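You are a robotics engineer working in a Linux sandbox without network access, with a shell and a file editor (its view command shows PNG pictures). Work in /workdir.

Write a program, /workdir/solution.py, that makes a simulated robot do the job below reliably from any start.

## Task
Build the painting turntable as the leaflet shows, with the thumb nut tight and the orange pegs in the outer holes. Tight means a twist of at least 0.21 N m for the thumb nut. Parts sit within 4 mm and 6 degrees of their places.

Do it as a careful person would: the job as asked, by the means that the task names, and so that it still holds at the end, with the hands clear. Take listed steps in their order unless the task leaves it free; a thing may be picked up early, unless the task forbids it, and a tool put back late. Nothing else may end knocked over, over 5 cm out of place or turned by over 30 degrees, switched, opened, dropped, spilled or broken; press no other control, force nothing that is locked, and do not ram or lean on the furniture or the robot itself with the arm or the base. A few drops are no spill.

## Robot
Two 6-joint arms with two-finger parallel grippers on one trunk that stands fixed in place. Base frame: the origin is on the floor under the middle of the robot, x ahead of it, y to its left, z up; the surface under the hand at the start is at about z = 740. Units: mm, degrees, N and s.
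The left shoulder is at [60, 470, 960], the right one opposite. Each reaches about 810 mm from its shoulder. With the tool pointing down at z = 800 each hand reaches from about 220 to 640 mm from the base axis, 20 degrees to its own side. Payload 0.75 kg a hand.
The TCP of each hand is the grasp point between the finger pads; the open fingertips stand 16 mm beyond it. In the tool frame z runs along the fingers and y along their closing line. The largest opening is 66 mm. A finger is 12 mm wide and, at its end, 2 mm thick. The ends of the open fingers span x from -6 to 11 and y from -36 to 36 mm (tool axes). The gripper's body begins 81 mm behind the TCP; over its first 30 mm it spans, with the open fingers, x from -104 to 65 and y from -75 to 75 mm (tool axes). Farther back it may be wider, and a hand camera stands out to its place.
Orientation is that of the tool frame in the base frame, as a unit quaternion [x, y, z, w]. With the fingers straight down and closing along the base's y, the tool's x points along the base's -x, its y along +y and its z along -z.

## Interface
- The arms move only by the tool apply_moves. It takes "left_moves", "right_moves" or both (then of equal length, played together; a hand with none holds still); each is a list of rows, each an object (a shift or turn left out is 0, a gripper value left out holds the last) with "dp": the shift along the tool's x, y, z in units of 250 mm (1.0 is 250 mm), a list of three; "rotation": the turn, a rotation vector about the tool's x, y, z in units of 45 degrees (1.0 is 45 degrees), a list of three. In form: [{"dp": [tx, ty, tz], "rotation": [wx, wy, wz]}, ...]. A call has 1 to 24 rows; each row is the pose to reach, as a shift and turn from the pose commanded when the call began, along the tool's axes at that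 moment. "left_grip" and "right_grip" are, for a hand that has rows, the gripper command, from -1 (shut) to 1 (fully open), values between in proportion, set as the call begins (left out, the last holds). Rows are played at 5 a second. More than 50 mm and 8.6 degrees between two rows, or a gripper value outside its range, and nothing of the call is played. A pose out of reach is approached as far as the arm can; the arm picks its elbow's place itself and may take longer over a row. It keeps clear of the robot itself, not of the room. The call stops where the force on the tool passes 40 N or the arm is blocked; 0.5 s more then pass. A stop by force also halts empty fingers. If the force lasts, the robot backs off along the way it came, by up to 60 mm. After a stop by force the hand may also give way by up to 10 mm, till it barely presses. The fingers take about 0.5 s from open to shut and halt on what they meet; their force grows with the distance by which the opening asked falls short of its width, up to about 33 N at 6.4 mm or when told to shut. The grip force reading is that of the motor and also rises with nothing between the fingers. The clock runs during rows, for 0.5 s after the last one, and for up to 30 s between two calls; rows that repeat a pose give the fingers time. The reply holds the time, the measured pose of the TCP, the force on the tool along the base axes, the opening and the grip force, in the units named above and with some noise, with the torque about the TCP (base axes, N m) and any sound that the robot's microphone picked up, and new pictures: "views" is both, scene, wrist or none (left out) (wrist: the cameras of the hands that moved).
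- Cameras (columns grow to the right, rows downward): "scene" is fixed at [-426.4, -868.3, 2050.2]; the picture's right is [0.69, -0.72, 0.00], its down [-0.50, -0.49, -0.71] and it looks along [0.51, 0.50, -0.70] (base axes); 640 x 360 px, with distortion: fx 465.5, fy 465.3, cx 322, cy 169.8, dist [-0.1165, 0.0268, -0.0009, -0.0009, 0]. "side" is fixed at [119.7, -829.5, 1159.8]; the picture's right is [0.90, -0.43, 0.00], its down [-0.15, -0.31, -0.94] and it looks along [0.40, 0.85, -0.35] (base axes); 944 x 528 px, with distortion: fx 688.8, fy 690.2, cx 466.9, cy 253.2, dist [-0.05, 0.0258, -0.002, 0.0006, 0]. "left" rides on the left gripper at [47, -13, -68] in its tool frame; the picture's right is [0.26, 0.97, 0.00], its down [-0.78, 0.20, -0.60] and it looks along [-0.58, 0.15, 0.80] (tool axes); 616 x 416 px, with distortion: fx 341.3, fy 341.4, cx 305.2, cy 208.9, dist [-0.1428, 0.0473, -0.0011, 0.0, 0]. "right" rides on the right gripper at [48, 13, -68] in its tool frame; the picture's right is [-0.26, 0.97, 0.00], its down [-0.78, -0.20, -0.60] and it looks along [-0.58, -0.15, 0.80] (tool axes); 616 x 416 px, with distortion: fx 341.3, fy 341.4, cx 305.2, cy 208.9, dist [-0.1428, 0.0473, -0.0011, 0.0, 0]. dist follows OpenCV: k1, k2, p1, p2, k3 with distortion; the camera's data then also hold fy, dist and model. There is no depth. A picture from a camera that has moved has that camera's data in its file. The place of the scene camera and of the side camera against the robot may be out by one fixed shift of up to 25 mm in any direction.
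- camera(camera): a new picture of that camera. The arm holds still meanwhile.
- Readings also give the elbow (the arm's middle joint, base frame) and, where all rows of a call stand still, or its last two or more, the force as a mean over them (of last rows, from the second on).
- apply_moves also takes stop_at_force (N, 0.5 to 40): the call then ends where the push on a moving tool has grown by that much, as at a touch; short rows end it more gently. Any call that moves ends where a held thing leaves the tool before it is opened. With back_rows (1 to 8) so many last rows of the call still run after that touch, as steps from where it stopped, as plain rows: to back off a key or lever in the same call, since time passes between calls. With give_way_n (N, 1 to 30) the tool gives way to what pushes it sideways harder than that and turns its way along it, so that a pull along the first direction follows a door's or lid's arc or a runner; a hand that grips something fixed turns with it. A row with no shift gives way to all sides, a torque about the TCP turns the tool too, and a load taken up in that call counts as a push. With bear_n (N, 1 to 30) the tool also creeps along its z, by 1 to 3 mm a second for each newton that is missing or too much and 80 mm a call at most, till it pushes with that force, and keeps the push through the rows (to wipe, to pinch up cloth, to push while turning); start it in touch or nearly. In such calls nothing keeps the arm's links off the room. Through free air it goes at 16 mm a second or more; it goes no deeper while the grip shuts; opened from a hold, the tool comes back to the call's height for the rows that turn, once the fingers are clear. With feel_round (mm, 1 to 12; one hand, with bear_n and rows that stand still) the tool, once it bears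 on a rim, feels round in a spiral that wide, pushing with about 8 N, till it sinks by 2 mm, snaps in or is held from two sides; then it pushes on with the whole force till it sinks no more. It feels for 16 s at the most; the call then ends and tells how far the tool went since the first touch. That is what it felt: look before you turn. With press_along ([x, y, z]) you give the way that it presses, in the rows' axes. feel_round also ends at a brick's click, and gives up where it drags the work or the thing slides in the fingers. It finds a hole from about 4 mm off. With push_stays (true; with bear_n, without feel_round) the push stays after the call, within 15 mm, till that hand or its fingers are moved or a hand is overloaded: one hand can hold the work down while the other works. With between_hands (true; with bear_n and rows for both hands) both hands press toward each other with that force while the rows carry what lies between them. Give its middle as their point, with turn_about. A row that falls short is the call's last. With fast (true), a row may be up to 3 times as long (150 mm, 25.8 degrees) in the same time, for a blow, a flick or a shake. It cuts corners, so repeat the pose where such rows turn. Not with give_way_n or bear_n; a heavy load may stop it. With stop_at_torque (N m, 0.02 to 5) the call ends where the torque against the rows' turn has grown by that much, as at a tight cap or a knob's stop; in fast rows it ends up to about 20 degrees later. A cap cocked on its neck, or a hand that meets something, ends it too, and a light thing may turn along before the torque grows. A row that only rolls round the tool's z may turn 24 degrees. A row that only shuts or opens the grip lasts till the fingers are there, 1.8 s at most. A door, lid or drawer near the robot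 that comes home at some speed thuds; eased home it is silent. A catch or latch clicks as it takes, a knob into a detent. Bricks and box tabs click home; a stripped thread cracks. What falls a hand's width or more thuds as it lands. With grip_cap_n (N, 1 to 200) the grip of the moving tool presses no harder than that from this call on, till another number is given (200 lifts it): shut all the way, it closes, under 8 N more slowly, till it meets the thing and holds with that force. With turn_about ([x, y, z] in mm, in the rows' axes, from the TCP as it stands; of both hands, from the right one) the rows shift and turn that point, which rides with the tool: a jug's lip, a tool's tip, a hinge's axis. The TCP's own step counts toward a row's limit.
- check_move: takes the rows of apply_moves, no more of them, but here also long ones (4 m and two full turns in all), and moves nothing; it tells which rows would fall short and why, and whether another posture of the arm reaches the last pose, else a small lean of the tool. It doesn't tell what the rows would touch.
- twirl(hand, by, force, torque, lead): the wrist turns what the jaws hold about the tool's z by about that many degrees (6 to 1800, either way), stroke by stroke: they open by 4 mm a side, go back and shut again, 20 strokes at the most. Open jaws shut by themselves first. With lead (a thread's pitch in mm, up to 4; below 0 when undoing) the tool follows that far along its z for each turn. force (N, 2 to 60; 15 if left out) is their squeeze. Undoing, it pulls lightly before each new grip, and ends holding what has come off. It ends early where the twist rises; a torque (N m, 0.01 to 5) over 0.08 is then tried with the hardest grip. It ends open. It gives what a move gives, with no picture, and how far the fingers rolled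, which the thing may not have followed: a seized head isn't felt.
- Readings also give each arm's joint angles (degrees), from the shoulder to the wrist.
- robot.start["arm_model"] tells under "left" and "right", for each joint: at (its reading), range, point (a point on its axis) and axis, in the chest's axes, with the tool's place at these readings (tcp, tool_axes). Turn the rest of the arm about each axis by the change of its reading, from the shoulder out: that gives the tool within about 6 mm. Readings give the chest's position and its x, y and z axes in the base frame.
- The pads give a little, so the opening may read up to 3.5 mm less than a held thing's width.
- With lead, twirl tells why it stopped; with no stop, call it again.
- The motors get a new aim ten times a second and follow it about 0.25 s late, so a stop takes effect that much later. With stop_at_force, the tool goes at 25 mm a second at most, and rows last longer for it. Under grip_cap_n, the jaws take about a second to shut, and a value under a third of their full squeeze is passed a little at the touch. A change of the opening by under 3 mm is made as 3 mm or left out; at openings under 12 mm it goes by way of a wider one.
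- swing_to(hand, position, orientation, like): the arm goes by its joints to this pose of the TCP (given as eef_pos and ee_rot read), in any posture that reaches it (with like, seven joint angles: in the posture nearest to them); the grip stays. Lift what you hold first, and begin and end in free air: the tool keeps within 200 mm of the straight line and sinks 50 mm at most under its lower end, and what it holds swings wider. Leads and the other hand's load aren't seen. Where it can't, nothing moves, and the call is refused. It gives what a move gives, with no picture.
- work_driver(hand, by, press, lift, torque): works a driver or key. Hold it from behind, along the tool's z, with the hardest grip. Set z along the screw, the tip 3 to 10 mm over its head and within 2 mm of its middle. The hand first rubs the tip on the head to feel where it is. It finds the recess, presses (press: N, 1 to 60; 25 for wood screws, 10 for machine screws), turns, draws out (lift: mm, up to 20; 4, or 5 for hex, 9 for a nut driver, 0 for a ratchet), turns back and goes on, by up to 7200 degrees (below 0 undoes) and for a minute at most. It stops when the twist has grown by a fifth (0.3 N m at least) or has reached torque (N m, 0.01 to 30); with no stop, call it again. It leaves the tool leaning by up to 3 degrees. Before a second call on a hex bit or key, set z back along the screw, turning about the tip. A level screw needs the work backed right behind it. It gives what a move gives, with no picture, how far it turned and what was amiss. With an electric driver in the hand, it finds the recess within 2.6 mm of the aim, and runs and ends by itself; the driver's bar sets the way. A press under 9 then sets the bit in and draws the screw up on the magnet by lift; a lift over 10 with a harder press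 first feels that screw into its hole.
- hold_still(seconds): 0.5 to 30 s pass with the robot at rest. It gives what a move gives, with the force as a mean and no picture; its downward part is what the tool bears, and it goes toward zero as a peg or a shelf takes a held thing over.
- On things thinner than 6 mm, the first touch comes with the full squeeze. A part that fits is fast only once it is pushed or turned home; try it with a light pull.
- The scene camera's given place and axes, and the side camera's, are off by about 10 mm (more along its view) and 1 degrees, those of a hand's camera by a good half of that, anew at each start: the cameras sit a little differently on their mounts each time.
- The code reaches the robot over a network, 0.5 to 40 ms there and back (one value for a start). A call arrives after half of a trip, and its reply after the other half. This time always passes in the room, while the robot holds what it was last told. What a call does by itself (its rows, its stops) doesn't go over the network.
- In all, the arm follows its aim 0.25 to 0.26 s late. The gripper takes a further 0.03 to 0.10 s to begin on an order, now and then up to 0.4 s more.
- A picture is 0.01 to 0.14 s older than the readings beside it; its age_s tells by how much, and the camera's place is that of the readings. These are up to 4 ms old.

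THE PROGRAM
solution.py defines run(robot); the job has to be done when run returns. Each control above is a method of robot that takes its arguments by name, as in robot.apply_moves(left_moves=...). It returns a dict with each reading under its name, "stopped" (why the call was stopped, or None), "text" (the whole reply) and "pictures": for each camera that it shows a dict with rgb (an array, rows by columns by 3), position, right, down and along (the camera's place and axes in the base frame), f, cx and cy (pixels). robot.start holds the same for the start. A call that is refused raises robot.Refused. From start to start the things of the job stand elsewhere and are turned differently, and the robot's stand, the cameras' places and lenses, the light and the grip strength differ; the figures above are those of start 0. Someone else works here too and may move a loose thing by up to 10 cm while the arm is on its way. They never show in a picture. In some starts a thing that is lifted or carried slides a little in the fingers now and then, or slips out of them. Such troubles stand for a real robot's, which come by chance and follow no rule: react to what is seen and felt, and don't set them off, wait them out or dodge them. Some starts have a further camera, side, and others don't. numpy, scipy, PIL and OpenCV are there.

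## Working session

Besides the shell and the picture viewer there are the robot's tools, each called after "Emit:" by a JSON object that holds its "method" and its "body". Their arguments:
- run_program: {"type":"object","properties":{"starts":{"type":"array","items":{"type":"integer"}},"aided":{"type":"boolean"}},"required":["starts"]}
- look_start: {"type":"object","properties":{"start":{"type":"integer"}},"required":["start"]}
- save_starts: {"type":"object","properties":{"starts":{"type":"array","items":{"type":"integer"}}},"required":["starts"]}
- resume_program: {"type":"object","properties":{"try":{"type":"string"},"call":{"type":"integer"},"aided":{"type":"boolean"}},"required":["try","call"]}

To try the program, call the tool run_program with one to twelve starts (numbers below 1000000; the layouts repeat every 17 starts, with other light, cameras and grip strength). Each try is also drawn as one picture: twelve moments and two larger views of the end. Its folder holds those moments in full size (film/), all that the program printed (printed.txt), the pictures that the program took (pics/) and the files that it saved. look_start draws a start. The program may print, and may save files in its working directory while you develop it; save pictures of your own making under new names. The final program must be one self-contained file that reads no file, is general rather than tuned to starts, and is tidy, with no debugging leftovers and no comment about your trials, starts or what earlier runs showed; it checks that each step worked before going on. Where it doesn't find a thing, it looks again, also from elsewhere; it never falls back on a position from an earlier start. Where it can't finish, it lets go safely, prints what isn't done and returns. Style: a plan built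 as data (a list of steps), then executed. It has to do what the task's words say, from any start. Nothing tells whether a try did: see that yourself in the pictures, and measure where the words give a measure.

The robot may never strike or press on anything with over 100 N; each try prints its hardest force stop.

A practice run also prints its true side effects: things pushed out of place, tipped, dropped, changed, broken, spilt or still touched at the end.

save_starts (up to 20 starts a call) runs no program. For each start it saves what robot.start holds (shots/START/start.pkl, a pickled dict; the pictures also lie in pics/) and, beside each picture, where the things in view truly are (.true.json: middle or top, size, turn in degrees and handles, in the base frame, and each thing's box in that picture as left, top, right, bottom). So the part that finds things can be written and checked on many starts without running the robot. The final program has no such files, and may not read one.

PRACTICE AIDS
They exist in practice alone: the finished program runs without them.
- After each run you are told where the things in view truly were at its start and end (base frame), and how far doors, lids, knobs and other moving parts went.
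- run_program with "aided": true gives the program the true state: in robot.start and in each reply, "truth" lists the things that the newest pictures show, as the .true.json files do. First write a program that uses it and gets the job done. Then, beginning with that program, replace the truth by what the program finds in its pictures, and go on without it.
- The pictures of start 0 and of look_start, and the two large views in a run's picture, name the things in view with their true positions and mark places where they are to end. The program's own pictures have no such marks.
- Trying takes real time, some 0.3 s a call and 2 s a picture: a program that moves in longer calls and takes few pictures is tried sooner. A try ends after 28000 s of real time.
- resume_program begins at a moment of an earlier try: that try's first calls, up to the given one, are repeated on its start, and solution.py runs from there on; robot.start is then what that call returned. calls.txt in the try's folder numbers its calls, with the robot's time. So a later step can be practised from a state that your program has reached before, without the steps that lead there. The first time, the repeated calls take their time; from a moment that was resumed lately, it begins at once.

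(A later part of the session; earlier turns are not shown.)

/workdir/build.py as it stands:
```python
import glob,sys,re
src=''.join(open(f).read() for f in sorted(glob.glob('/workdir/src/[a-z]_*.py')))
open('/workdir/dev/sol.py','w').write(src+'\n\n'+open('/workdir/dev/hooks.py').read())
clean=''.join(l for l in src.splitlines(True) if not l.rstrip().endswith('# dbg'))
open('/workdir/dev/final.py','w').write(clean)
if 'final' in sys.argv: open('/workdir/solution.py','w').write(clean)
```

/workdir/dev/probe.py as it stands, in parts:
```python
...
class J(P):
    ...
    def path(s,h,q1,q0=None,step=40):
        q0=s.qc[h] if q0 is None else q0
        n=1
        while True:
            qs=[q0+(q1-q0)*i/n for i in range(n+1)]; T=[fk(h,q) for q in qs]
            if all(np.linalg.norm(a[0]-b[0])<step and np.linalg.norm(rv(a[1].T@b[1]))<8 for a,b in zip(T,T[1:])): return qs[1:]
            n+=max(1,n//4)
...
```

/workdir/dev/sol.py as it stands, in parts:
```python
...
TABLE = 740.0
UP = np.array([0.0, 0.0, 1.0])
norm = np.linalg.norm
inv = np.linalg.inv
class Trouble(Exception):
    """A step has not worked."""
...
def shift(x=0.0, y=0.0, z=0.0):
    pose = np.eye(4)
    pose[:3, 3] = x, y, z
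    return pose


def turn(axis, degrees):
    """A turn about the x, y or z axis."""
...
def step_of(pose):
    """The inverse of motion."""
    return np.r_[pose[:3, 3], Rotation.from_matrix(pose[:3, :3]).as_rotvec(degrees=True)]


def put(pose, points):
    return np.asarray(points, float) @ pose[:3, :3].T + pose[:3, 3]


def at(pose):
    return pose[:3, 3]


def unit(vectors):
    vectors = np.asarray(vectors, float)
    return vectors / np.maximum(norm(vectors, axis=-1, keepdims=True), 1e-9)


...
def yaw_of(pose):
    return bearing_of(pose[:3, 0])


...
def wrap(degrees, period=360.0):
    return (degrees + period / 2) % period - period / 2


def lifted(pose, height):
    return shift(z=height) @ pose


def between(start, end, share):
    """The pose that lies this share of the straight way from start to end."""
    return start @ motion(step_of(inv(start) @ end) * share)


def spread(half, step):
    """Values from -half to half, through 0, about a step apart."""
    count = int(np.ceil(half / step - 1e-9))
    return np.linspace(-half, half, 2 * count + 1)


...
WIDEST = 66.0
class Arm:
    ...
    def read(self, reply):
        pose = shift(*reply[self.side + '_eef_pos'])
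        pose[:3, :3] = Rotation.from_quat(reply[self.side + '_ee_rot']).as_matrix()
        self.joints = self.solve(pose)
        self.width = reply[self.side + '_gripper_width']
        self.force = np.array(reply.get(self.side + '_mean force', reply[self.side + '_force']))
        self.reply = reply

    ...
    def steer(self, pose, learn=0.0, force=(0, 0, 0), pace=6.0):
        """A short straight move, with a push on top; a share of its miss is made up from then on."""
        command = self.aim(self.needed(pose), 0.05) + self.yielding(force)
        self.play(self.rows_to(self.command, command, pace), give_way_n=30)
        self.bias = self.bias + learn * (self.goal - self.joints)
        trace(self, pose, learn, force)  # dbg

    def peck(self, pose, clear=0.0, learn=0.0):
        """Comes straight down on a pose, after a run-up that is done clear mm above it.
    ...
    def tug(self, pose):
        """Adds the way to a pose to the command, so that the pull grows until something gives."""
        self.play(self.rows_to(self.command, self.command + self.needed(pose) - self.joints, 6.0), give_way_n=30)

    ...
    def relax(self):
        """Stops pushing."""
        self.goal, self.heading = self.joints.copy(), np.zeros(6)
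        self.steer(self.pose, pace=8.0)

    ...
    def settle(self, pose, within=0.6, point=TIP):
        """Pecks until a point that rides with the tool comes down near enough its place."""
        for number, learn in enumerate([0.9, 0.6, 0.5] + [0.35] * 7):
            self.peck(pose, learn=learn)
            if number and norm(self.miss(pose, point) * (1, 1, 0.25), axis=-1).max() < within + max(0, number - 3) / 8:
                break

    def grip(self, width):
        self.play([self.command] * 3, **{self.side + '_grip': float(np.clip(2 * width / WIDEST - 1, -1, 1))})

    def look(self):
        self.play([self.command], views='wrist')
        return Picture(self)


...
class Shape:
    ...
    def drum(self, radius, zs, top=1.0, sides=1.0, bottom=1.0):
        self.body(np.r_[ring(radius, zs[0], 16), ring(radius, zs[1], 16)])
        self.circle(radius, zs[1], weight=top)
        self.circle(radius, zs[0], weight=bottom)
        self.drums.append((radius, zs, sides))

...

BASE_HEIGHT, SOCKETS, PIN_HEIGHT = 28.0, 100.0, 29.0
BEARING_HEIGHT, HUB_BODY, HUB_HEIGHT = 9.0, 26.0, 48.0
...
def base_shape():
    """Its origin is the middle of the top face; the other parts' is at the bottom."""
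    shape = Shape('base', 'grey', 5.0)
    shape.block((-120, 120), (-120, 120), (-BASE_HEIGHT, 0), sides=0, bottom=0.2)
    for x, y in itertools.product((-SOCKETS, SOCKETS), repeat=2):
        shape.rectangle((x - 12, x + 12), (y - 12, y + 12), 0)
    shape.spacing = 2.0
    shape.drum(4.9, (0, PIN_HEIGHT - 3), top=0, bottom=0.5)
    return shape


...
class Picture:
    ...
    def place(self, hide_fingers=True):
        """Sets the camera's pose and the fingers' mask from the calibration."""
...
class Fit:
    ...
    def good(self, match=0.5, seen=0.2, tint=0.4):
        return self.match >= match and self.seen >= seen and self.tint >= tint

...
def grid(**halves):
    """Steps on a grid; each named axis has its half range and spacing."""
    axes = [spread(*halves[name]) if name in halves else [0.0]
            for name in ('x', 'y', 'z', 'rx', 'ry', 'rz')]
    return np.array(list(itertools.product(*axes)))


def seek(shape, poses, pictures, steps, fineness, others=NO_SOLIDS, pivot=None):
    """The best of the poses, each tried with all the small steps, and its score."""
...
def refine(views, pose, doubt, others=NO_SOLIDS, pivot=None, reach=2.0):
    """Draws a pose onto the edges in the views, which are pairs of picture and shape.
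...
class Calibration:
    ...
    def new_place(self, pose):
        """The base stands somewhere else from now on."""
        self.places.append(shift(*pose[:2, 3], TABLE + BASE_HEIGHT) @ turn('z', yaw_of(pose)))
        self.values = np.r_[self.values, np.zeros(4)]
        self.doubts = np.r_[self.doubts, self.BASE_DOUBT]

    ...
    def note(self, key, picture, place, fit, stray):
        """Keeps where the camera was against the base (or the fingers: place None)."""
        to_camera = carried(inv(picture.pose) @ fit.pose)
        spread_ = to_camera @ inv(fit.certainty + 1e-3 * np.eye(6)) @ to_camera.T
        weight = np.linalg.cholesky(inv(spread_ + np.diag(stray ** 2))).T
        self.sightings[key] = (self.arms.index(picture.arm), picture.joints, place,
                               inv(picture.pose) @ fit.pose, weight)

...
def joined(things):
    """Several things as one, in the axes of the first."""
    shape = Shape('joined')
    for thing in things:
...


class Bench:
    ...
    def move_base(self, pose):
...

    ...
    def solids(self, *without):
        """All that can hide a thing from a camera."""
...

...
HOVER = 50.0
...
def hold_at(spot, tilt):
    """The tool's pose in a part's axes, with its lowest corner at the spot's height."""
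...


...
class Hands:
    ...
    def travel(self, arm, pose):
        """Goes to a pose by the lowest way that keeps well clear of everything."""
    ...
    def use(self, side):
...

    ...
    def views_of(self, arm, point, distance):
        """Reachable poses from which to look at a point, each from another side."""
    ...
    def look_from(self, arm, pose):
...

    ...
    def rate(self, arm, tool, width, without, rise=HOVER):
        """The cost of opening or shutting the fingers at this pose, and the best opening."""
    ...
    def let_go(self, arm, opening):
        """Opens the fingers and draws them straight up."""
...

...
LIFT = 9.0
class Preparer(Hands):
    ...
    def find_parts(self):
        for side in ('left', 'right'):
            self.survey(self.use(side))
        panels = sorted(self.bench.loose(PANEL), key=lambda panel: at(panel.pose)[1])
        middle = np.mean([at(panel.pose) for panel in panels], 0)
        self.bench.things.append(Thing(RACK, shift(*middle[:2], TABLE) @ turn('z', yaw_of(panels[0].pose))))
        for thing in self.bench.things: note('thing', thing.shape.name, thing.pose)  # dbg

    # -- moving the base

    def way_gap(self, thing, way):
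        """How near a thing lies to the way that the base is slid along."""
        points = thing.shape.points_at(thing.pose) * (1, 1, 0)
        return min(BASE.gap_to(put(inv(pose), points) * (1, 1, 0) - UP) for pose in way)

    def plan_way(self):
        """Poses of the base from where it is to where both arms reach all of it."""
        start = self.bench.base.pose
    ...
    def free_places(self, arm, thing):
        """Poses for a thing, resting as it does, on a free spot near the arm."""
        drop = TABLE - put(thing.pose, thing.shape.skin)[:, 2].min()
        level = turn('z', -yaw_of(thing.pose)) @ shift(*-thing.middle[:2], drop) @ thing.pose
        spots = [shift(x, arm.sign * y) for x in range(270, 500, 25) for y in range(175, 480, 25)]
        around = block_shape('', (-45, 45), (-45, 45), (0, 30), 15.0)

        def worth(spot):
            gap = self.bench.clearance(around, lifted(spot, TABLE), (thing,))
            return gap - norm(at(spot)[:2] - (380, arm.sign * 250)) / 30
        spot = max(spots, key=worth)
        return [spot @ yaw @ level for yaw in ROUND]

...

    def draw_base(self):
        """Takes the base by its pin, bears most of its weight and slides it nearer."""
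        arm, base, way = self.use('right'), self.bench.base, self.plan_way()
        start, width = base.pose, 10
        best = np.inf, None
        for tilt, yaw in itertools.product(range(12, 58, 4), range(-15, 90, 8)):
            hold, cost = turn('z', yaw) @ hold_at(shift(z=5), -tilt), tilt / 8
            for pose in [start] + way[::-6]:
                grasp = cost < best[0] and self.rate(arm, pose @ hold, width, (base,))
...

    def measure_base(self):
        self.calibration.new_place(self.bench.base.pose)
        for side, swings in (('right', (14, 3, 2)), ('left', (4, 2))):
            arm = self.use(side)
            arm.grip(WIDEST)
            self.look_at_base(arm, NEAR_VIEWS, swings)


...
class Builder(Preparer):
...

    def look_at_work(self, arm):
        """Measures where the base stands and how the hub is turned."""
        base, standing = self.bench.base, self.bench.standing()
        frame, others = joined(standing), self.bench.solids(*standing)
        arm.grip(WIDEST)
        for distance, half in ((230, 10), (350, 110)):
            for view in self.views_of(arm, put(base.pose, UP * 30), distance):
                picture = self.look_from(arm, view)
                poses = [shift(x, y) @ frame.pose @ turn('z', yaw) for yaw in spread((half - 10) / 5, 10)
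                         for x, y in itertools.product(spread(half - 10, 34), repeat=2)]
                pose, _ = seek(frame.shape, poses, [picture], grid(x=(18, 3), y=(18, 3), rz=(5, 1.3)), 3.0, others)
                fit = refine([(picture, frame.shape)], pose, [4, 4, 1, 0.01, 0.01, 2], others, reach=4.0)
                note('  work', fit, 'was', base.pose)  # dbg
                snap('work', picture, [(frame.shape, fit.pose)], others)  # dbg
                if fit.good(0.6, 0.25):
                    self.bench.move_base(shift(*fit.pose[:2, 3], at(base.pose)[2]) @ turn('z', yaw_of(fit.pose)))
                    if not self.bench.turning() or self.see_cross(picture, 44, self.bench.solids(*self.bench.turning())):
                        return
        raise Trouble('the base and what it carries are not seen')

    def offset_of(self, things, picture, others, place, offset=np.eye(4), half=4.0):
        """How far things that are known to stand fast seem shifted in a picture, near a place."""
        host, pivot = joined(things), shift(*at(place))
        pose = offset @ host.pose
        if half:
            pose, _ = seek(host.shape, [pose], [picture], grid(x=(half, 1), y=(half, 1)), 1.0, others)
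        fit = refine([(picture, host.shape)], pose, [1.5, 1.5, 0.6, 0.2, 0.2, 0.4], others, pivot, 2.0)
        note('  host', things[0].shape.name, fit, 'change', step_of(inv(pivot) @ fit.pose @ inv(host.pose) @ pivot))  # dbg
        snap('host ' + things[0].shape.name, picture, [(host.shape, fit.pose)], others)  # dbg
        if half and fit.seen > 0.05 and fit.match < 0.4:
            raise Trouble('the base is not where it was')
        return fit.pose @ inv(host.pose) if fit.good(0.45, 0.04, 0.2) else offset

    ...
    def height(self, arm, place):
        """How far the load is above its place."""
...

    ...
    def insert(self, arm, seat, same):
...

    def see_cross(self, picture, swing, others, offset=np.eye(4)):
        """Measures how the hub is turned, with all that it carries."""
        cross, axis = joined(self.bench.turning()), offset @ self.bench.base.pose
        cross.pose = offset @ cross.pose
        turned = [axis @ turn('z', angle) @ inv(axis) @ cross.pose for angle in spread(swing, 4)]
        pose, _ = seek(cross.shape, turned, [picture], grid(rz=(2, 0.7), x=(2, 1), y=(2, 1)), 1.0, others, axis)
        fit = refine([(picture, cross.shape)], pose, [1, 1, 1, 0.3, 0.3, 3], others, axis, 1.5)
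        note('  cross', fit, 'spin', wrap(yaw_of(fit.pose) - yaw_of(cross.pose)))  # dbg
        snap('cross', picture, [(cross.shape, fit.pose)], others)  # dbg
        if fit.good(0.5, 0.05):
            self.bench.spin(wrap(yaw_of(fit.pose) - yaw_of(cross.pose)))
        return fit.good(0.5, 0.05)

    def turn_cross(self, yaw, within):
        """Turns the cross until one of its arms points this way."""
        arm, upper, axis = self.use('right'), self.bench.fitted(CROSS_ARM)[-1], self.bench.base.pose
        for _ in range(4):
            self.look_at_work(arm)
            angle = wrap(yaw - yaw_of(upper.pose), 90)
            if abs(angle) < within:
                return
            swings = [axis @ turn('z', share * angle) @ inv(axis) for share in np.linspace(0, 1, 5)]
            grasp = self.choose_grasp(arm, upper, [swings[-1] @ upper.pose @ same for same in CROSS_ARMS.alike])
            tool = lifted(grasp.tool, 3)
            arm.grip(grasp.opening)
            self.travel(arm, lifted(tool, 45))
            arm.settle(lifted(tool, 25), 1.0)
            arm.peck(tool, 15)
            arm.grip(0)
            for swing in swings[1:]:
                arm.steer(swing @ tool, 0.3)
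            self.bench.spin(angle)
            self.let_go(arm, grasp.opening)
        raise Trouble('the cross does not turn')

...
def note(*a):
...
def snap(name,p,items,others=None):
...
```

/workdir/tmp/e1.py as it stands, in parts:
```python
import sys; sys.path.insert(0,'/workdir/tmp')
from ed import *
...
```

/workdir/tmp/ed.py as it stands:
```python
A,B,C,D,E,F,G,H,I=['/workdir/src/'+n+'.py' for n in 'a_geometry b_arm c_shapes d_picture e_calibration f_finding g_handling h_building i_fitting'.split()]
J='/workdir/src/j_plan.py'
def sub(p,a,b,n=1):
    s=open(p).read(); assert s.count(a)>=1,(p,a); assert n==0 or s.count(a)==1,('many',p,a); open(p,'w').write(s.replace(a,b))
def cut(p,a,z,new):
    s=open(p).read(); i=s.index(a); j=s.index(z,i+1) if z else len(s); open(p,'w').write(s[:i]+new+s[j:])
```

```bash
cd /workdir; cat > tmp/e2.py <<'E'
import sys; sys.path.insert(0,'/workdir/tmp')
from ed import *
sub(A,'''def between(start''','''def level(pose, height):
    """The same place and turn, upright at this height."""
    return shift(*pose[:2, 3], height) @ turn('z', yaw_of(pose))


def between(start''')
sub(E,"shift(*pose[:2, 3], TABLE + BASE_HEIGHT) @ turn('z', yaw_of(pose))","level(pose, TABLE + BASE_HEIGHT)")
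sub(H,"        level = turn('z', -yaw_of(thing.pose))","        resting = turn('z', -yaw_of(thing.pose))")
sub(H,"spot @ yaw @ level for","spot @ yaw @ resting for")
# move the measuring of the work to the preparer
s=open(I).read()
i=s.index("    def look_at_work(self, arm):"); j=s.index("    def offset_of(")
s=s[:i]+s[j:]
i=s.index("    def see_cross("); j=s.index("    def turn_cross(")
cross=s[i:j]; s=s[:i]+s[j:]
open(I,'w').write(s)
sub(H,"    # -- moving the base\n",'''    # -- measuring the work

    def see_work(self, picture, half, seen=0.25):
        """Measures where the base stands, within half mm of its last place."""
        base, standing = self.bench.base, self.bench.standing()
        frame, others = joined(standing), self.bench.solids(*standing)
        poses = [shift(x, y) @ frame.pose @ turn('z', yaw) for yaw in spread((half - 10) / 4, 10)
                 for x, y in itertools.product(spread(half - 10, 34), repeat=2)]
        pose, _ = seek(frame.shape, poses, [picture], grid(x=(18, 3), y=(18, 3), rz=(5, 1.3)), 3.0, others)
        fit = refine([(picture, frame.shape)], pose, [4, 4, 1, 0.01, 0.01, 2], others, reach=4.0)
        note('  work', fit, 'was', base.pose)  # dbg
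        snap('work', picture, [(frame.shape, fit.pose)], others)  # dbg
        if fit.good(0.6, seen):
            self.bench.move_base(level(fit.pose, at(base.pose)[2]))
        return fit.good(0.6, seen)

'''+cross+'''    def look_at_work(self, arm):
        """Measures where the base stands and how the hub is turned."""
        turning = self.bench.turning()
        arm.grip(WIDEST)
        for distance, half in ((230, 10), (350, 110)):
            for view in self.views_of(arm, put(self.bench.base.pose, UP * 30), distance):
                picture = self.look_from(arm, view)
                if self.see_work(picture, half):
                    if not turning or self.see_cross(picture, 44, self.bench.solids(*turning)):
                        return
        raise Trouble('the base and what it carries are not seen')

    # -- moving the base
''')
cut(H,"    def draw_base(self):","    def measure_base(self):",'''    def take_pin(self, arm, way):
        """Grips the base by its pin, in a way that suits all of its way."""
        base, best = self.bench.base, (np.inf, None)
        for tilt, yaw in itertools.product(range(12, 58, 4), range(-15, 90, 8)):
            hold, cost = turn('z', yaw) @ hold_at(shift(z=5), -tilt), tilt / 8
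            for pose in [base.pose] + way[::-6]:
                grasp = cost < best[0] and self.rate(arm, pose @ hold, PIN_WIDTH, (base,))
                cost = max(cost, tilt / 8 + grasp.cost) if grasp else np.inf
            best = min(best, (cost, hold), key=lambda entry: entry[0])
        if best[1] is None:
            raise Trouble('the pin of the base is out of reach')
        tool = base.pose @ best[1]
        note('hold', tool)  # dbg
        arm.grip(PIN_WIDTH + 24)
        self.travel(arm, lifted(tool, HOVER))
        arm.settle(lifted(tool, PIN_HEIGHT), 1.0)
        arm.peck(tool, PIN_HEIGHT - 8)
        arm.grip(0)
        note('  shut', arm.width)  # dbg

    def drag(self, arm, way):
        """Bears most of the base's weight by its pin and slides it along the way."""
        base, taken = self.bench.base, arm.pose
        held, pull = inv(taken) @ base.pose, unit(at(way[-1]) - at(base.pose)) * 1.5
        for share in (0.5, 1.0):
            arm.steer(taken, force=share * (pull + UP * LIFT))
        for number, pose in enumerate(way + way[-1:] * 8):
            if number % 4 == 3 and self.see_work(arm.look(), 10, 0.1):
                held = inv(arm.pose) @ base.pose
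            for _ in range(12):
                if abs(arm.width - PIN_WIDTH) > 2.5:
                    raise Trouble('the pin of the base is not between the fingers')
                here, twist = at(base.pose), wrap(yaw_of(pose) - yaw_of(base.pose))
                lag = (at(pose) - here) * (1, 1, 0)
                note('    drag', base.pose, lag, twist, (arm.command - arm.joints).round(1), arm.force, arm.width, arm.pose)  # dbg
                arm.tug(shift(*here + 0.6 * lag) @ turn('z', 0.4 * np.clip(twist, -6, 6)) @ shift(*-here) @ arm.pose)
                self.bench.move_base(level(arm.pose @ held, here[2]))
                if norm(lag) < 14:
                    break
            else:
                raise Trouble('the base does not slide')
        arm.relax()
        note('dragged', base.pose)  # dbg

    def draw_base(self):
        arm, base = self.use('right'), self.bench.base
        for _ in range(4):
            self.look_at_work(arm)
            way = self.plan_way()
            miss = step_of(inv(way[-1]) @ base.pose)
            if norm(miss[:2]) < 10 and abs(miss[5]) < 6:
                return
            self.take_pin(arm, way)
            self.drag(arm, way)
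            self.let_go(arm, PIN_WIDTH + 24)
        raise Trouble('the base does not get to its place')

''')
sub(C,"BASE_HEIGHT, SOCKETS, PIN_HEIGHT = 28.0, 100.0, 29.0","BASE_HEIGHT, SOCKETS, PIN_HEIGHT, PIN_WIDTH = 28.0, 100.0, 29.0, 9.8")
sub(C,"shape.drum(4.9, (0, PIN","shape.drum(PIN_WIDTH / 2, (0, PIN")
sub(H,"(('right', (14, 3, 2)), ('left', (4, 2)))","(('right', (4, 2)), ('left', (4, 2)))")
E
python3 tmp/e2.py; python3 build.py; python3 -m pyflakes dev/sol.py 2>&1 | head; echo '{"tries":3,"last":5}' > dev/cfg.json
```

```text
python3.13: No module named pyflakes
```

Emit:
{"method": "run_program", "body": {"starts": [7,8,15,14,3,4]}}

```text
start 7: the program ran to its end; ended at 357 s after 190 calls; force stops 0; side effects: none; picture: runs/046_start7/film.png
truly, at the start (base frame, mm): 
truly, at the end (base frame, mm): 
done wall 253 cpu 55 calls 190

start 8: the program ran to its end; ended at 391 s after 208 calls; force stops 0; side effects: none; picture: runs/046_start8/film.png
truly, at the start (base frame, mm): 
truly, at the end (base frame, mm): 
done wall 277 cpu 61 calls 208

start 15: the program ran to its end; ended at 453 s after 243 calls; force stops 0; side effects: none; picture: runs/046_start15/film.png
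truly, at the start (base frame, mm): 
truly, at the end (base frame, mm): 
done wall 323 cpu 81 calls 243

start 14: the program ran to its end; ended at 349 s after 191 calls; force stops 0; side effects: none; picture: runs/046_start14/film.png
truly, at the start (base frame, mm): 
truly, at the end (base frame, mm): 
done wall 252 cpu 56 calls 191

start 3: the program ran to its end; ended at 306 s after 167 calls; force stops 0; side effects: none; picture: runs/046_start3/film.png
truly, at the start (base frame, mm): ball bearing middle [384.0, -469.0, 744.0], turned 37.0 degrees; turntable hub middle [537.0, -248.0, 764.0], turned -6.0 degrees; cross arm middle [554.0, -316.0, 746.0], turned -2.0 degrees; cross arm middle [610.0, -369.0, 746.0], turned -2.0 degrees; canvas peg middle [425.0, -310.0, 756.0], turned 44.0 degrees; grooved post middle [368.0, 333.0, 788.0], turned -104.0 degrees; splash panel middle [507.0, 270.0, 788.0], turned 15.0 degrees; canvas peg middle [548.0, -425.0, 763.0], turned -90.0 degrees; grooved post middle [584.0, 369.0, 788.0], turned -82.0 degrees; splash panel middle [517.0, 235.0, 788.0], turned 15.0 degrees; canvas peg middle [593.0, -426.0, 763.0], turned -90.0 degrees; grooved post middle [721.0, 258.0, 788.0], turned -94.0 degrees; splash panel middle [526.0, 201.0, 788.0], turned 15.0 degrees; canvas peg middle [558.0, -186.0, 756.0], turned 151.0 degrees; grooved post middle [785.0, 309.0, 788.0], turned -77.0 degrees; splash panel middle [536.0, 166.0, 788.0], turned 15.0 degrees
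truly, at the end (base frame, mm): ball bearing middle [384.0, -469.0, 744.0], turned 37.0 degrees; turntable hub middle [537.0, -248.0, 764.0], turned -6.0 degrees; cross arm middle [554.0, -316.0, 746.0], turned -2.0 degrees; cross arm middle [610.0, -369.0, 746.0], turned -2.0 degrees; canvas peg middle [425.0, -310.0, 756.0], turned 44.0 degrees; grooved post middle [368.0, 333.0, 788.0], turned -104.0 degrees; splash panel middle [507.0, 270.0, 788.0], turned 15.0 degrees; canvas peg middle [548.0, -425.0, 763.0], turned -90.0 degrees; grooved post middle [584.0, 369.0, 788.0], turned -82.0 degrees; splash panel middle [517.0, 235.0, 788.0], turned 15.0 degrees; canvas peg middle [593.0, -426.0, 763.0], turned -90.0 degrees; grooved post middle [721.0, 258.0, 788.0], turned -94.0 degrees; splash panel middle [526.0, 201.0, 788.0], turned 15.0 degrees; canvas peg middle [558.0, -186.0, 756.0], turned 151.0 degrees; grooved post middle [785.0, 309.0, 788.0], turned -77.0 degrees; splash panel middle [536.0, 166.0, 788.0], turned 15.0 degrees
done wall 215 cpu 49 calls 167

start 4: the program ran to its end; ended at 351 s after 190 calls; force stops 0; side effects: none; picture: runs/046_start4/film.png
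truly, at the start (base frame, mm): ball bearing middle [288.0, -122.0, 744.0], turned 82.0 degrees; turntable hub middle [613.0, -492.0, 764.0], turned -126.0 degrees; cross arm middle [485.0, -211.0, 746.0], turned 2.0 degrees; cross arm middle [571.0, -277.0, 746.0], turned -10.0 degrees; canvas peg middle [431.0, -376.0, 756.0], turned -69.0 degrees; grooved post middle [473.0, 398.0, 788.0], turned -79.0 degrees; splash panel middle [490.0, 286.0, 788.0], turned 0.0 degrees; canvas peg middle [571.0, -336.0, 749.0], turned -170.0 degrees; grooved post middle [447.0, 337.0, 788.0], turned -90.0 degrees; splash panel middle [490.0, 250.0, 788.0], turned 0.0 degrees; canvas peg middle [700.0, -221.0, 756.0], turned -45.0 degrees; grooved post middle [701.0, 337.0, 788.0], turned -69.0 degrees; splash panel middle [491.0, 214.0, 788.0], turned 0.0 degrees; canvas peg middle [755.0, -328.0, 756.0], turned 135.0 degrees; grooved post middle [545.0, 433.0, 788.0], turned -126.0 degrees; splash panel middle [491.0, 178.0, 788.0], turned 0.0 degrees
truly, at the end (base frame, mm): ball bearing middle [322.0, -248.0, 744.0], turned 67.0 degrees; turntable hub middle [613.0, -492.0, 764.0], turned -126.0 degrees; cross arm middle [485.0, -211.0, 746.0], turned 2.0 degrees; cross arm middle [571.0, -277.0, 746.0], turned -10.0 degrees; canvas peg middle [431.0, -376.0, 756.0], turned -69.0 degrees; grooved post middle [473.0, 398.0, 788.0], turned -79.0 degrees; splash panel middle [490.0, 286.0, 788.0], turned 0.0 degrees; canvas peg middle [571.0, -336.0, 749.0], turned -170.0 degrees; grooved post middle [447.0, 337.0, 788.0], turned -90.0 degrees; splash panel middle [490.0, 250.0, 788.0], turned 0.0 degrees; canvas peg middle [700.0, -221.0, 756.0], turned -45.0 degrees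; grooved post middle [701.0, 337.0, 788.0], turned -69.0 degrees; splash panel middle [491.0, 214.0, 788.0], turned 0.0 degrees; canvas peg middle [755.0, -328.0, 756.0], turned 135.0 degrees; grooved post middle [545.0, 433.0, 788.0], turned -126.0 degrees; splash panel middle [491.0, 178.0, 788.0], turned 0.0 degrees
done wall 243 cpu 55 calls 190
```

```bash
cd /workdir; for s in 7 8 15 14 3 4; do echo $s; sed -n '/step 3/,$p' runs/046_start$s/log.txt | grep "hold (\|dragged\|calibrated\|work\|TROUBLE\|!!" | cut -c1-150; done
```

```text
7
  95   work [(560.7 19.6 768.5 y-0.3 l0.0) m0.81 s0.75 t1.00] was (560.4 19.6 769.0 y-0.2 l0.0)
  95 hold (554.3 17.7 791.1 y-163.3 l136.0)
 108   work [(547.6 15.5 768.8 y-0.6 l0.0) m0.81 s0.30 t1.00] was (547.1 15.3 769.0 y-0.9 l0.0)
 116   work [(518.3 18.2 768.9 y-2.3 l0.0) m0.80 s0.30 t1.00] was (518.2 18.1 769.0 y-0.5 l0.0)
 121   work [(488.4 22.2 768.7 y-3.9 l0.0) m0.84 s0.27 t1.00] was (488.4 21.4 769.0 y-0.2 l0.0)
 126   work [(469.7 17.2 769.4 y-2.1 l0.0) m0.61 s0.26 t1.00] was (463.5 20.7 769.0 y-0.4 l0.0)
 132   work [(442.4 16.2 770.0 y-0.3 l0.0) m0.54 s0.26 t1.00] was (434.9 20.2 769.0 y-0.1 l0.0)
 137   work [(403.6 24.7 768.8 y-7.0 l0.0) m0.87 s0.25 t1.00] was (409.7 21.4 769.0 y-0.4 l0.0)
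 142   work [(385.3 24.9 768.4 y-7.4 l0.0) m0.84 s0.24 t1.00] was (385.2 24.2 769.0 y-3.3 l0.0)
 147   work [(357.1 29.3 769.0 y-6.5 l0.0) m0.84 s0.22 t1.00] was (358.5 30.2 769.0 y-4.7 l0.0)
 152   work [(331.3 35.0 768.7 y-6.6 l0.0) m0.82 s0.22 t1.00] was (332.7 34.3 769.0 y-6.1 l0.0)
 157   work [(323.1 36.6 768.9 y-6.4 l0.0) m0.83 s0.22 t1.00] was (324.4 36.2 769.0 y-6.6 l0.0)
 162 dragged (322.2 36.6 769.0 y-6.4 l0.0)
 169   work [(323.5 36.2 768.3 y-6.8 l0.0) m0.85 s0.73 t1.00] was (322.2 36.6 769.0 y-6.4 l0.0)
 179 calibrated right (323.5 36.1 768.3 y-6.7 l0.0) [-0.8  -0.23  0.34  1.61  0.13  0.54] [0.42 0.49 0.59 0.4  0.61 0.72 0.45 0.64 0.31 0.42 0.35 0.2 
 190 calibrated left (323.0 36.1 768.7 y-6.6 l0.0) [-1.25  0.11 -0.65  3.34  0.29 -1.12] [0.41 0.57 0.66 0.42 0.53 0.87 0.43 0.78 0.4  0.48 0.36 0.25 
8
 115   work [(559.6 19.5 767.7 y-0.1 l0.0) m0.81 s0.83 t1.00] was (559.4 19.5 767.9 y-0.1 l0.0)
 115 hold (555.4 16.8 790.5 y-147.1 l144.0)
 128   work [(546.7 15.0 768.1 y-0.1 l0.0) m0.82 s0.17 t1.00] was (546.2 14.5 767.9 y-0.4 l0.0)
 135   work [(518.0 17.3 768.1 y-0.2 l0.0) m0.82 s0.18 t1.00] was (518.0 17.1 767.9 y-1.0 l0.0)
 140   work [(499.0 17.5 768.7 y1.7 l0.0) m0.70 s0.18 t1.00] was (488.2 20.7 767.9 y0.4 l0.0)
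 146   work [(464.3 21.3 768.5 y-0.5 l0.0) m0.64 s0.18 t1.00] was (461.5 19.9 767.9 y0.3 l0.0)
 151   work [(426.5 23.3 767.3 y-1.9 l0.0) m0.74 s0.17 t1.00] was (435.9 19.9 767.9 y-0.2 l0.0)
 156   work [(405.9 19.6 767.8 y-0.8 l0.0) m0.76 s0.17 t1.00] was (410.9 20.8 767.9 y-0.5 l0.0)
 162   work [(382.4 27.1 768.1 y-1.8 l0.0) m0.86 s0.18 t1.00] was (383.0 26.8 767.9 y-3.0 l0.0)
 167   work [(357.7 33.0 768.1 y-2.7 l0.0) m0.79 s0.19 t1.00] was (359.7 33.4 767.9 y-3.9 l0.0)
 172   work [(322.8 43.1 767.8 y-4.7 l0.0) m0.88 s0.20 t1.00] was (322.5 42.7 767.9 y-4.7 l0.0)
 177   work [(319.5 44.1 767.7 y-5.6 l0.0) m0.88 s0.20 t1.00] was (319.3 43.7 767.9 y-5.7 l0.0)
 182 dragged (330.9 38.7 767.9 y-7.1 l0.0)
 189   work [(330.6 38.3 767.6 y-7.0 l0.0) m0.87 s0.77 t1.00] was (330.9 38.7 767.9 y-7.1 l0.0)
 197 calibrated right (330.7 38.6 767.5 y-6.9 l0.0) [-1.04  0.08  0.36  2.97 -0.09  1.09] [0.39 0.29 0.51 0.39 0.44 0.82 0.22 0.63 0.63 0.42 0.39 0.5 
 208 calibrated left (330.3 38.4 767.5 y-6.9 l0.0) [ 0.83  0.22  0.37 -2.83 -0.33 -1.58] [0.41 0.32 0.52 0.35 0.37 0.86 0.17 0.74 0.62 0.34 0.37 0.55 
15
  73   work [(559.3 17.4 767.7 y-0.2 l0.0) m0.86 s0.84 t1.00] was (559.2 17.6 768.0 y-0.2 l0.0)
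  73 hold (552.8 15.5 790.1 y-163.2 l136.0)
  86   work [(546.2 12.4 767.9 y-1.7 l0.0) m0.84 s0.29 t1.00] was (545.6 12.4 768.0 y-1.1 l0.0)
  94   work [(518.4 8.7 768.9 y3.5 l0.0) m0.52 s0.28 t1.00] was (515.2 16.6 768.0 y-0.6 l0.0)
  99   work [(486.5 19.4 768.1 y-4.4 l0.0) m0.86 s0.26 t1.00] was (487.0 19.5 768.0 y0.3 l0.0)
 104   work [(465.5 10.7 768.8 y1.6 l0.0) m0.36 s0.27 t1.00] was (462.5 18.1 768.0 y-0.2 l0.0)
 109   work [(437.4 9.2 769.4 y2.8 l0.0) m0.45 s0.26 t1.00] was (435.7 17.6 768.0 y-0.1 l0.0)
 114   work [(419.8 12.6 768.4 y4.5 l0.0) m0.41 s0.28 t1.00] was (410.8 18.6 768.0 y-0.5 l0.0)
 119   work [(390.0 25.5 766.7 y4.2 l0.0) m0.35 s0.28 t1.00] was (379.3 28.9 768.0 y-2.0 l0.0)
 124   work [(345.3 33.2 768.1 y-3.6 l0.0) m0.41 s0.22 t1.00] was (353.1 37.7 768.0 y-3.3 l0.0)
 129   work [(338.8 36.5 769.1 y-4.8 l0.0) m0.39 s0.26 t1.00] was (334.4 43.0 768.0 y-6.0 l0.0)
 134   work [(332.1 35.9 768.9 y-3.9 l0.0) m0.43 s0.27 t1.00] was (327.6 45.0 768.0 y-7.1 l0.0)
 139 dragged (327.7 45.4 768.0 y-7.2 l0.0)
 146   work [(308.4 34.9 768.0 y-8.5 l0.0) m0.14 s0.75 t1.00] was (327.7 45.4 768.0 y-7.2 l0.0)
 148   work [(318.4 48.5 767.3 y-11.9 l0.0) m0.24 s0.82 t1.00] was (327.7 45.4 768.0 y-7.2 l0.0)
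 151   work [(330.3 46.3 767.3 y-12.9 l0.0) m0.21 s0.78 t1.00] was (327.7 45.4 768.0 y-7.2 l0.0)
 153   work [(318.6 48.0 767.8 y-12.2 l0.0) m0.26 s0.72 t1.00] was (327.7 45.4 768.0 y-7.2 l0.0)
 155   work [(310.3 36.8 768.5 y-8.6 l0.0) m0.17 s0.86 t1.00] was (327.7 45.4 768.0 y-7.2 l0.0)
 157   work [(329.5 46.9 768.2 y-18.5 l0.0) m0.87 s0.87 t1.00] was (327.7 45.4 768.0 y-7.2 l0.0)
 157 hold (329.8 47.3 790.2 y-125.5 l168.0)
 169   work [(328.9 52.3 768.2 y-14.9 l0.0) m0.41 s0.05 t1.00] was (329.5 47.2 768.0 y-12.2 l0.0)
 174   work [(326.5 44.0 767.9 y-8.6 l0.0) m0.57 s0.05 t1.00] was (327.2 44.2 768.0 y-7.8 l0.0)
 178 dragged (326.2 42.4 768.0 y-6.7 l0.0)
 185   work [(306.5 30.2 767.9 y-7.7 l0.0) m0.12 s0.74 t1.00] was (326.2 42.4 768.0 y-6.7 l0.0)
 187   work [(314.1 42.4 768.2 y-10.8 l0.0) m0.23 s0.80 t1.00] was (326.2 42.4 768.0 y-6.7 l0.0)
 190   work [(328.4 40.7 766.4 y-12.1 l0.0) m0.24 s0.77 t1.00] was (326.2 42.4 768.0 y-6.7 l0.0)
 192   work [(315.5 43.4 767.5 y-11.4 l0.0) m0.23 s0.70 t1.00] was (326.2 42.4 768.0 y-6.7 l0.0)
 194   work [(315.7 61.0 767.2 y-8.1 l0.0) m0.19 s0.88 t1.00] was (326.2 42.4 768.0 y-6.7 l0.0)
 196   work [(327.1 41.8 768.1 y-17.9 l0.0) m0.85 s0.91 t1.00] was (326.2 42.4 768.0 y-6.7 l0.0)
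 196 hold (327.4 42.2 790.2 y-124.9 l168.0)
 208   work [(323.3 34.9 767.6 y-8.1 l0.0) m0.47 s0.06 t1.00] was (325.0 43.7 768.0 y-11.1 l0.0)
 213   work [(335.0 43.6 768.7 y-2.0 l0.0) m0.21 s0.07 t1.00] was (329.1 46.9 768.0 y-7.5 l0.0)
 217 dragged (327.8 44.7 768.0 y-6.8 l0.0)
 224   work [(326.7 43.0 767.7 y-12.6 l0.0) m0.90 s0.71 t1.00] was (327.8 44.7 768.0 y-6.8 l0.0)
 232 calibrated right (326.5 43.3 767.9 y-12.6 l0.0) [ 0.33 -0.31 -0.06 -1.54  0.79 -1.31] [0.64 0.68 0.59 0.65 0.44 0.37 0.35 0.42 0.72 0.35 0.34 0.3
 243 calibrated left (326.2 43.4 767.9 y-12.6 l0.0) [-0.34  0.13 -0.04  0.29 -0.2   3.26] [0.65 0.7  0.58 0.61 0.45 0.38 0.34 0.47 0.82 0.37 0.33 0.39
14
  93   work [(558.6 11.7 766.3 y-1.1 l0.0) m0.81 s0.84 t1.00] was (558.1 11.5 767.1 y-1.0 l0.0)
  93 hold (554.0 9.7 789.7 y-156.1 l144.0)
 106   work [(543.6 12.6 766.8 y0.3 l0.0) m0.72 s0.22 t1.00] was (544.2 12.8 767.1 y-0.5 l0.0)
 114   work [(519.2 5.5 766.9 y-1.2 l0.0) m0.85 s0.22 t1.00] was (519.2 4.9 767.1 y-2.3 l0.0)
 120   work [(494.5 9.5 768.2 y0.4 l0.0) m0.66 s0.22 t1.00] was (487.5 13.2 767.1 y-0.4 l0.0)
 126   work [(469.7 20.7 768.4 y0.9 l0.0) m0.41 s0.19 t1.00] was (461.3 12.7 767.1 y-0.3 l0.0)
 131   work [(430.0 18.2 766.6 y-7.0 l0.0) m0.60 s0.21 t1.00] was (435.6 12.6 767.1 y0.3 l0.0)
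 136   work [(409.7 13.7 767.3 y-3.2 l0.0) m0.37 s0.20 t1.00] was (410.5 15.2 767.1 y-1.3 l0.0)
 142   work [(384.7 25.1 766.2 y-6.7 l0.0) m0.41 s0.21 t1.00] was (384.4 22.7 767.1 y-2.5 l0.0)
 147   work [(338.2 46.7 766.0 y-5.9 l0.0) m0.53 s0.19 t1.00] was (336.7 45.3 767.1 y-1.4 l0.0)
 153   work [(330.3 43.1 767.0 y-10.8 l0.0) m0.69 s0.19 t1.00] was (330.4 43.6 767.1 y-6.7 l0.0)
 158   work [(328.6 47.8 767.0 y-9.5 l0.0) m0.85 s0.17 t1.00] was (328.9 48.0 767.1 y-7.8 l0.0)
 163 dragged (327.2 45.6 767.1 y-7.1 l0.0)
 170   work [(327.6 44.5 766.6 y-9.4 l0.0) m0.86 s0.67 t1.00] was (327.2 45.6 767.1 y-7.1 l0.0)
 180 calibrated right (327.3 44.8 766.9 y-9.3 l0.0) [-1.78 -0.06  0.42  2.6   2.45 -0.55] [0.47 0.91 0.92 0.86 0.96 0.58 0.74 0.57 0.55 0.46 0.83 0.23
 191 calibrated left (327.2 44.7 767.0 y-9.3 l0.0) [-0.62 -0.28  0.28 -1.35 -2.2  -0.89] [0.46 0.9  0.92 0.83 0.94 0.64 0.77 0.67 0.52 0.43 0.76 0.29 
3
  71   work [(559.4 -36.3 768.0 y-0.9 l0.0) m0.84 s0.91 t1.00] was (559.1 -37.1 768.2 y-0.9 l0.0)
  71 hold (556.2 -37.2 791.0 y-163.9 l152.0)
  84   work [(546.2 -42.3 767.9 y-1.4 l0.0) m0.87 s0.04 t1.00] was (545.8 -41.9 768.2 y-1.4 l0.0)
  91   work [(520.5 -32.3 767.5 y-4.1 l0.0) m0.56 s0.05 t1.00] was (518.0 -39.1 768.2 y-1.1 l0.0)
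  96   work [(492.6 -26.8 767.3 y-4.4 l0.0) m0.68 s0.05 t1.00] was (488.0 -34.5 768.2 y-0.3 l0.0)
 101   work [(468.5 -27.2 767.1 y-2.1 l0.0) m0.68 s0.05 t1.00] was (461.3 -35.0 768.2 y0.3 l0.0)
 106   work [(441.3 -28.8 768.0 y-2.9 l0.0) m0.68 s0.05 t1.00] was (436.5 -36.0 768.2 y-0.2 l0.0)
 112   work [(411.4 -32.3 768.4 y-4.0 l0.0) m1.00 s0.05 t1.00] was (408.5 -33.5 768.2 y-1.0 l0.0)
 117   work [(385.8 -16.6 768.6 y-7.0 l0.0) m0.75 s0.05 t1.00] was (382.9 -20.9 768.2 y-1.8 l0.0)
 122   work [(353.0 -0.1 768.7 y-7.3 l0.0) m0.73 s0.05 t1.00] was (350.7 -5.5 768.2 y-2.6 l0.0)
 127   work [(344.3 4.6 768.1 y-9.0 l0.0) m0.88 s0.05 t1.00] was (338.9 0.7 768.2 y-6.0 l0.0)
 132   work [(332.1 10.7 768.1 y-10.0 l0.0) m0.67 s0.05 t1.00] was (327.0 5.2 768.2 y-6.9 l0.0)
 137   work [(332.8 9.3 767.8 y-9.4 l0.0) m0.73 s0.05 t1.00] was (327.1 5.3 768.2 y-6.9 l0.0)
 139 dragged (327.1 5.3 768.2 y-6.9 l0.0)
 146   work [(332.3 5.3 768.4 y-5.1 l0.0) m0.89 s0.73 t1.00] was (327.1 5.3 768.2 y-6.9 l0.0)
 156 calibrated right (332.3 5.2 768.2 y-5.1 l0.0) [-1.32 -0.01 -0.37  1.04  2.87  2.37] [0.8  0.64 1.02 0.23 0.29 0.92 0.7  0.77 0.56 0.78 0.62 0.5  
 167 calibrated left (332.0 4.9 768.0 y-5.1 l0.0) [-1.17  0.03 -0.17  1.1  -1.79 -0.81] [0.85 0.7  1.06 0.27 0.31 0.96 0.68 0.76 0.59 0.68 0.82 0.5  0
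4
  94   work [(561.2 15.5 767.4 y-0.5 l0.0) m0.84 s0.75 t1.00] was (560.8 15.7 767.6 y-0.4 l0.0)
  94 hold (554.8 13.6 789.6 y-163.5 l136.0)
 106   work [(547.9 16.1 767.6 y0.1 l0.0) m0.79 s0.39 t1.00] was (547.9 15.4 767.6 y-0.0 l0.0)
 114   work [(519.8 10.1 767.7 y-2.5 l0.0) m0.80 s0.39 t1.00] was (519.9 9.7 767.6 y-1.9 l0.0)
 120   work [(487.2 17.6 767.6 y-4.4 l0.0) m0.81 s0.38 t1.00] was (487.3 17.7 767.6 y0.3 l0.0)
 125   work [(465.1 9.8 768.2 y-1.1 l0.0) m0.61 s0.36 t1.00] was (462.6 16.4 767.6 y-0.4 l0.0)
 131   work [(440.5 20.8 767.4 y-2.4 l0.0) m0.41 s0.33 t1.00] was (434.8 16.6 767.6 y-0.4 l0.0)
 136   work [(417.1 19.8 768.2 y3.4 l0.0) m0.26 s0.39 t1.00] was (407.9 18.8 767.6 y-0.1 l0.0)
 141   work [(383.0 28.8 767.1 y-10.6 l0.0) m0.70 s0.33 t1.00] was (383.3 20.9 767.6 y-2.2 l0.0)
 146   work [(359.9 24.8 767.1 y-10.5 l0.0) m0.76 s0.27 t1.00] was (360.2 24.5 767.6 y-5.6 l0.0)
 152   work [(328.6 29.9 767.2 y-11.5 l0.0) m0.83 s0.23 t1.00] was (331.8 29.2 767.6 y-6.6 l0.0)
 157   work [(324.9 29.8 767.7 y-12.3 l0.0) m0.88 s0.21 t1.00] was (326.9 30.4 767.6 y-7.3 l0.0)
 162 dragged (323.4 32.1 767.6 y-7.3 l0.0)
 169   work [(325.2 32.1 767.1 y-13.0 l0.0) m0.86 s0.75 t1.00] was (323.4 32.1 767.6 y-7.3 l0.0)
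 179 calibrated right (325.0 32.9 767.2 y-13.1 l0.0) [-0.86 -0.26  0.11  1.53  0.64 -1.19] [0.27 0.54 0.29 0.34 0.66 0.66 0.32 0.78 0.46 0.57 0.8  0.4
 190 calibrated left (324.7 32.7 767.2 y-13.0 l0.0) [ 0.41 -0.03  0.34 -2.77 -1.72 -0.69] [0.28 0.6  0.26 0.35 0.63 0.62 0.38 0.93 0.4  0.58 0.74 0.46
```

```bash
cd /workdir; cat > tmp/e3.py <<'E'
import sys; sys.path.insert(0,'/workdir/tmp')
from ed import *
cut(H,"    def drag(self, arm, way):","    def draw_base(self):",'''    def drag(self, arm, way):
        """Bears most of the base's weight by its pin and slides it along the way."""
        base = self.bench.base
        hold, pull = inv(base.pose) @ arm.pose, unit(at(way[-1]) - at(base.pose)) * 1.5
        for share in (0.5, 1.0):
            arm.steer(base.pose @ hold, force=share * (pull + UP * LIFT))
        for pose in way + way[-1:] * 3:
            for _ in range(12):
                if abs(arm.width - PIN_WIDTH) > 2.5:
                    raise Trouble('the pin of the base is not between the fingers')
                arm.steer(pose @ hold, force=pull + UP * LIFT)
                self.bench.move_base(level(arm.pose @ inv(hold), at(pose)[2]))
                lag = at(pose) - at(base.pose)
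                pull += 0.06 * lag
                note('    drag', base.pose, lag, pull, (arm.command - arm.joints).round(1), arm.force, arm.width, arm.pose @ inv(hold))  # dbg
                if norm(lag) < 12:
                    break
            else:
                raise Trouble('the base does not slide')
        arm.relax()
        note('dragged', base.pose)  # dbg

''')
sub(H,"spread((half - 10) / 4, 10)","spread(10 + half / 8, 10)")
sub(H,"if norm(miss[:2]) < 10 and abs(miss[5]) < 6:","if norm(miss[:2]) < 10:")
E
python3 tmp/e3.py; python3 build.py; ls runs/046_start15 runs/046_start4 runs/046_start14 | grep state_3;  echo '{"tries":3,"last":4,"state":"'$(ls /workdir/runs/046_start15/state_3_*)'"}' > dev/cfg.json; cat dev/cfg.json
```

```text
state_3_90.pkl
state_3_70.pkl
state_3_91.pkl
{"tries":3,"last":4,"state":"/workdir/runs/046_start15/state_3_70.pkl"}
```

Emit:
{"method": "resume_program", "body": {"try": "046_start15", "call": 70}}

```text
start 15: the program ran to its end; ended at 226 s after 58 calls; force stops 0; side effects: none; picture: runs/047_start15/film.png
truly, at the start (base frame, mm): 
truly, at the end (base frame, mm): 
done wall 37 cpu 4 calls 128
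```

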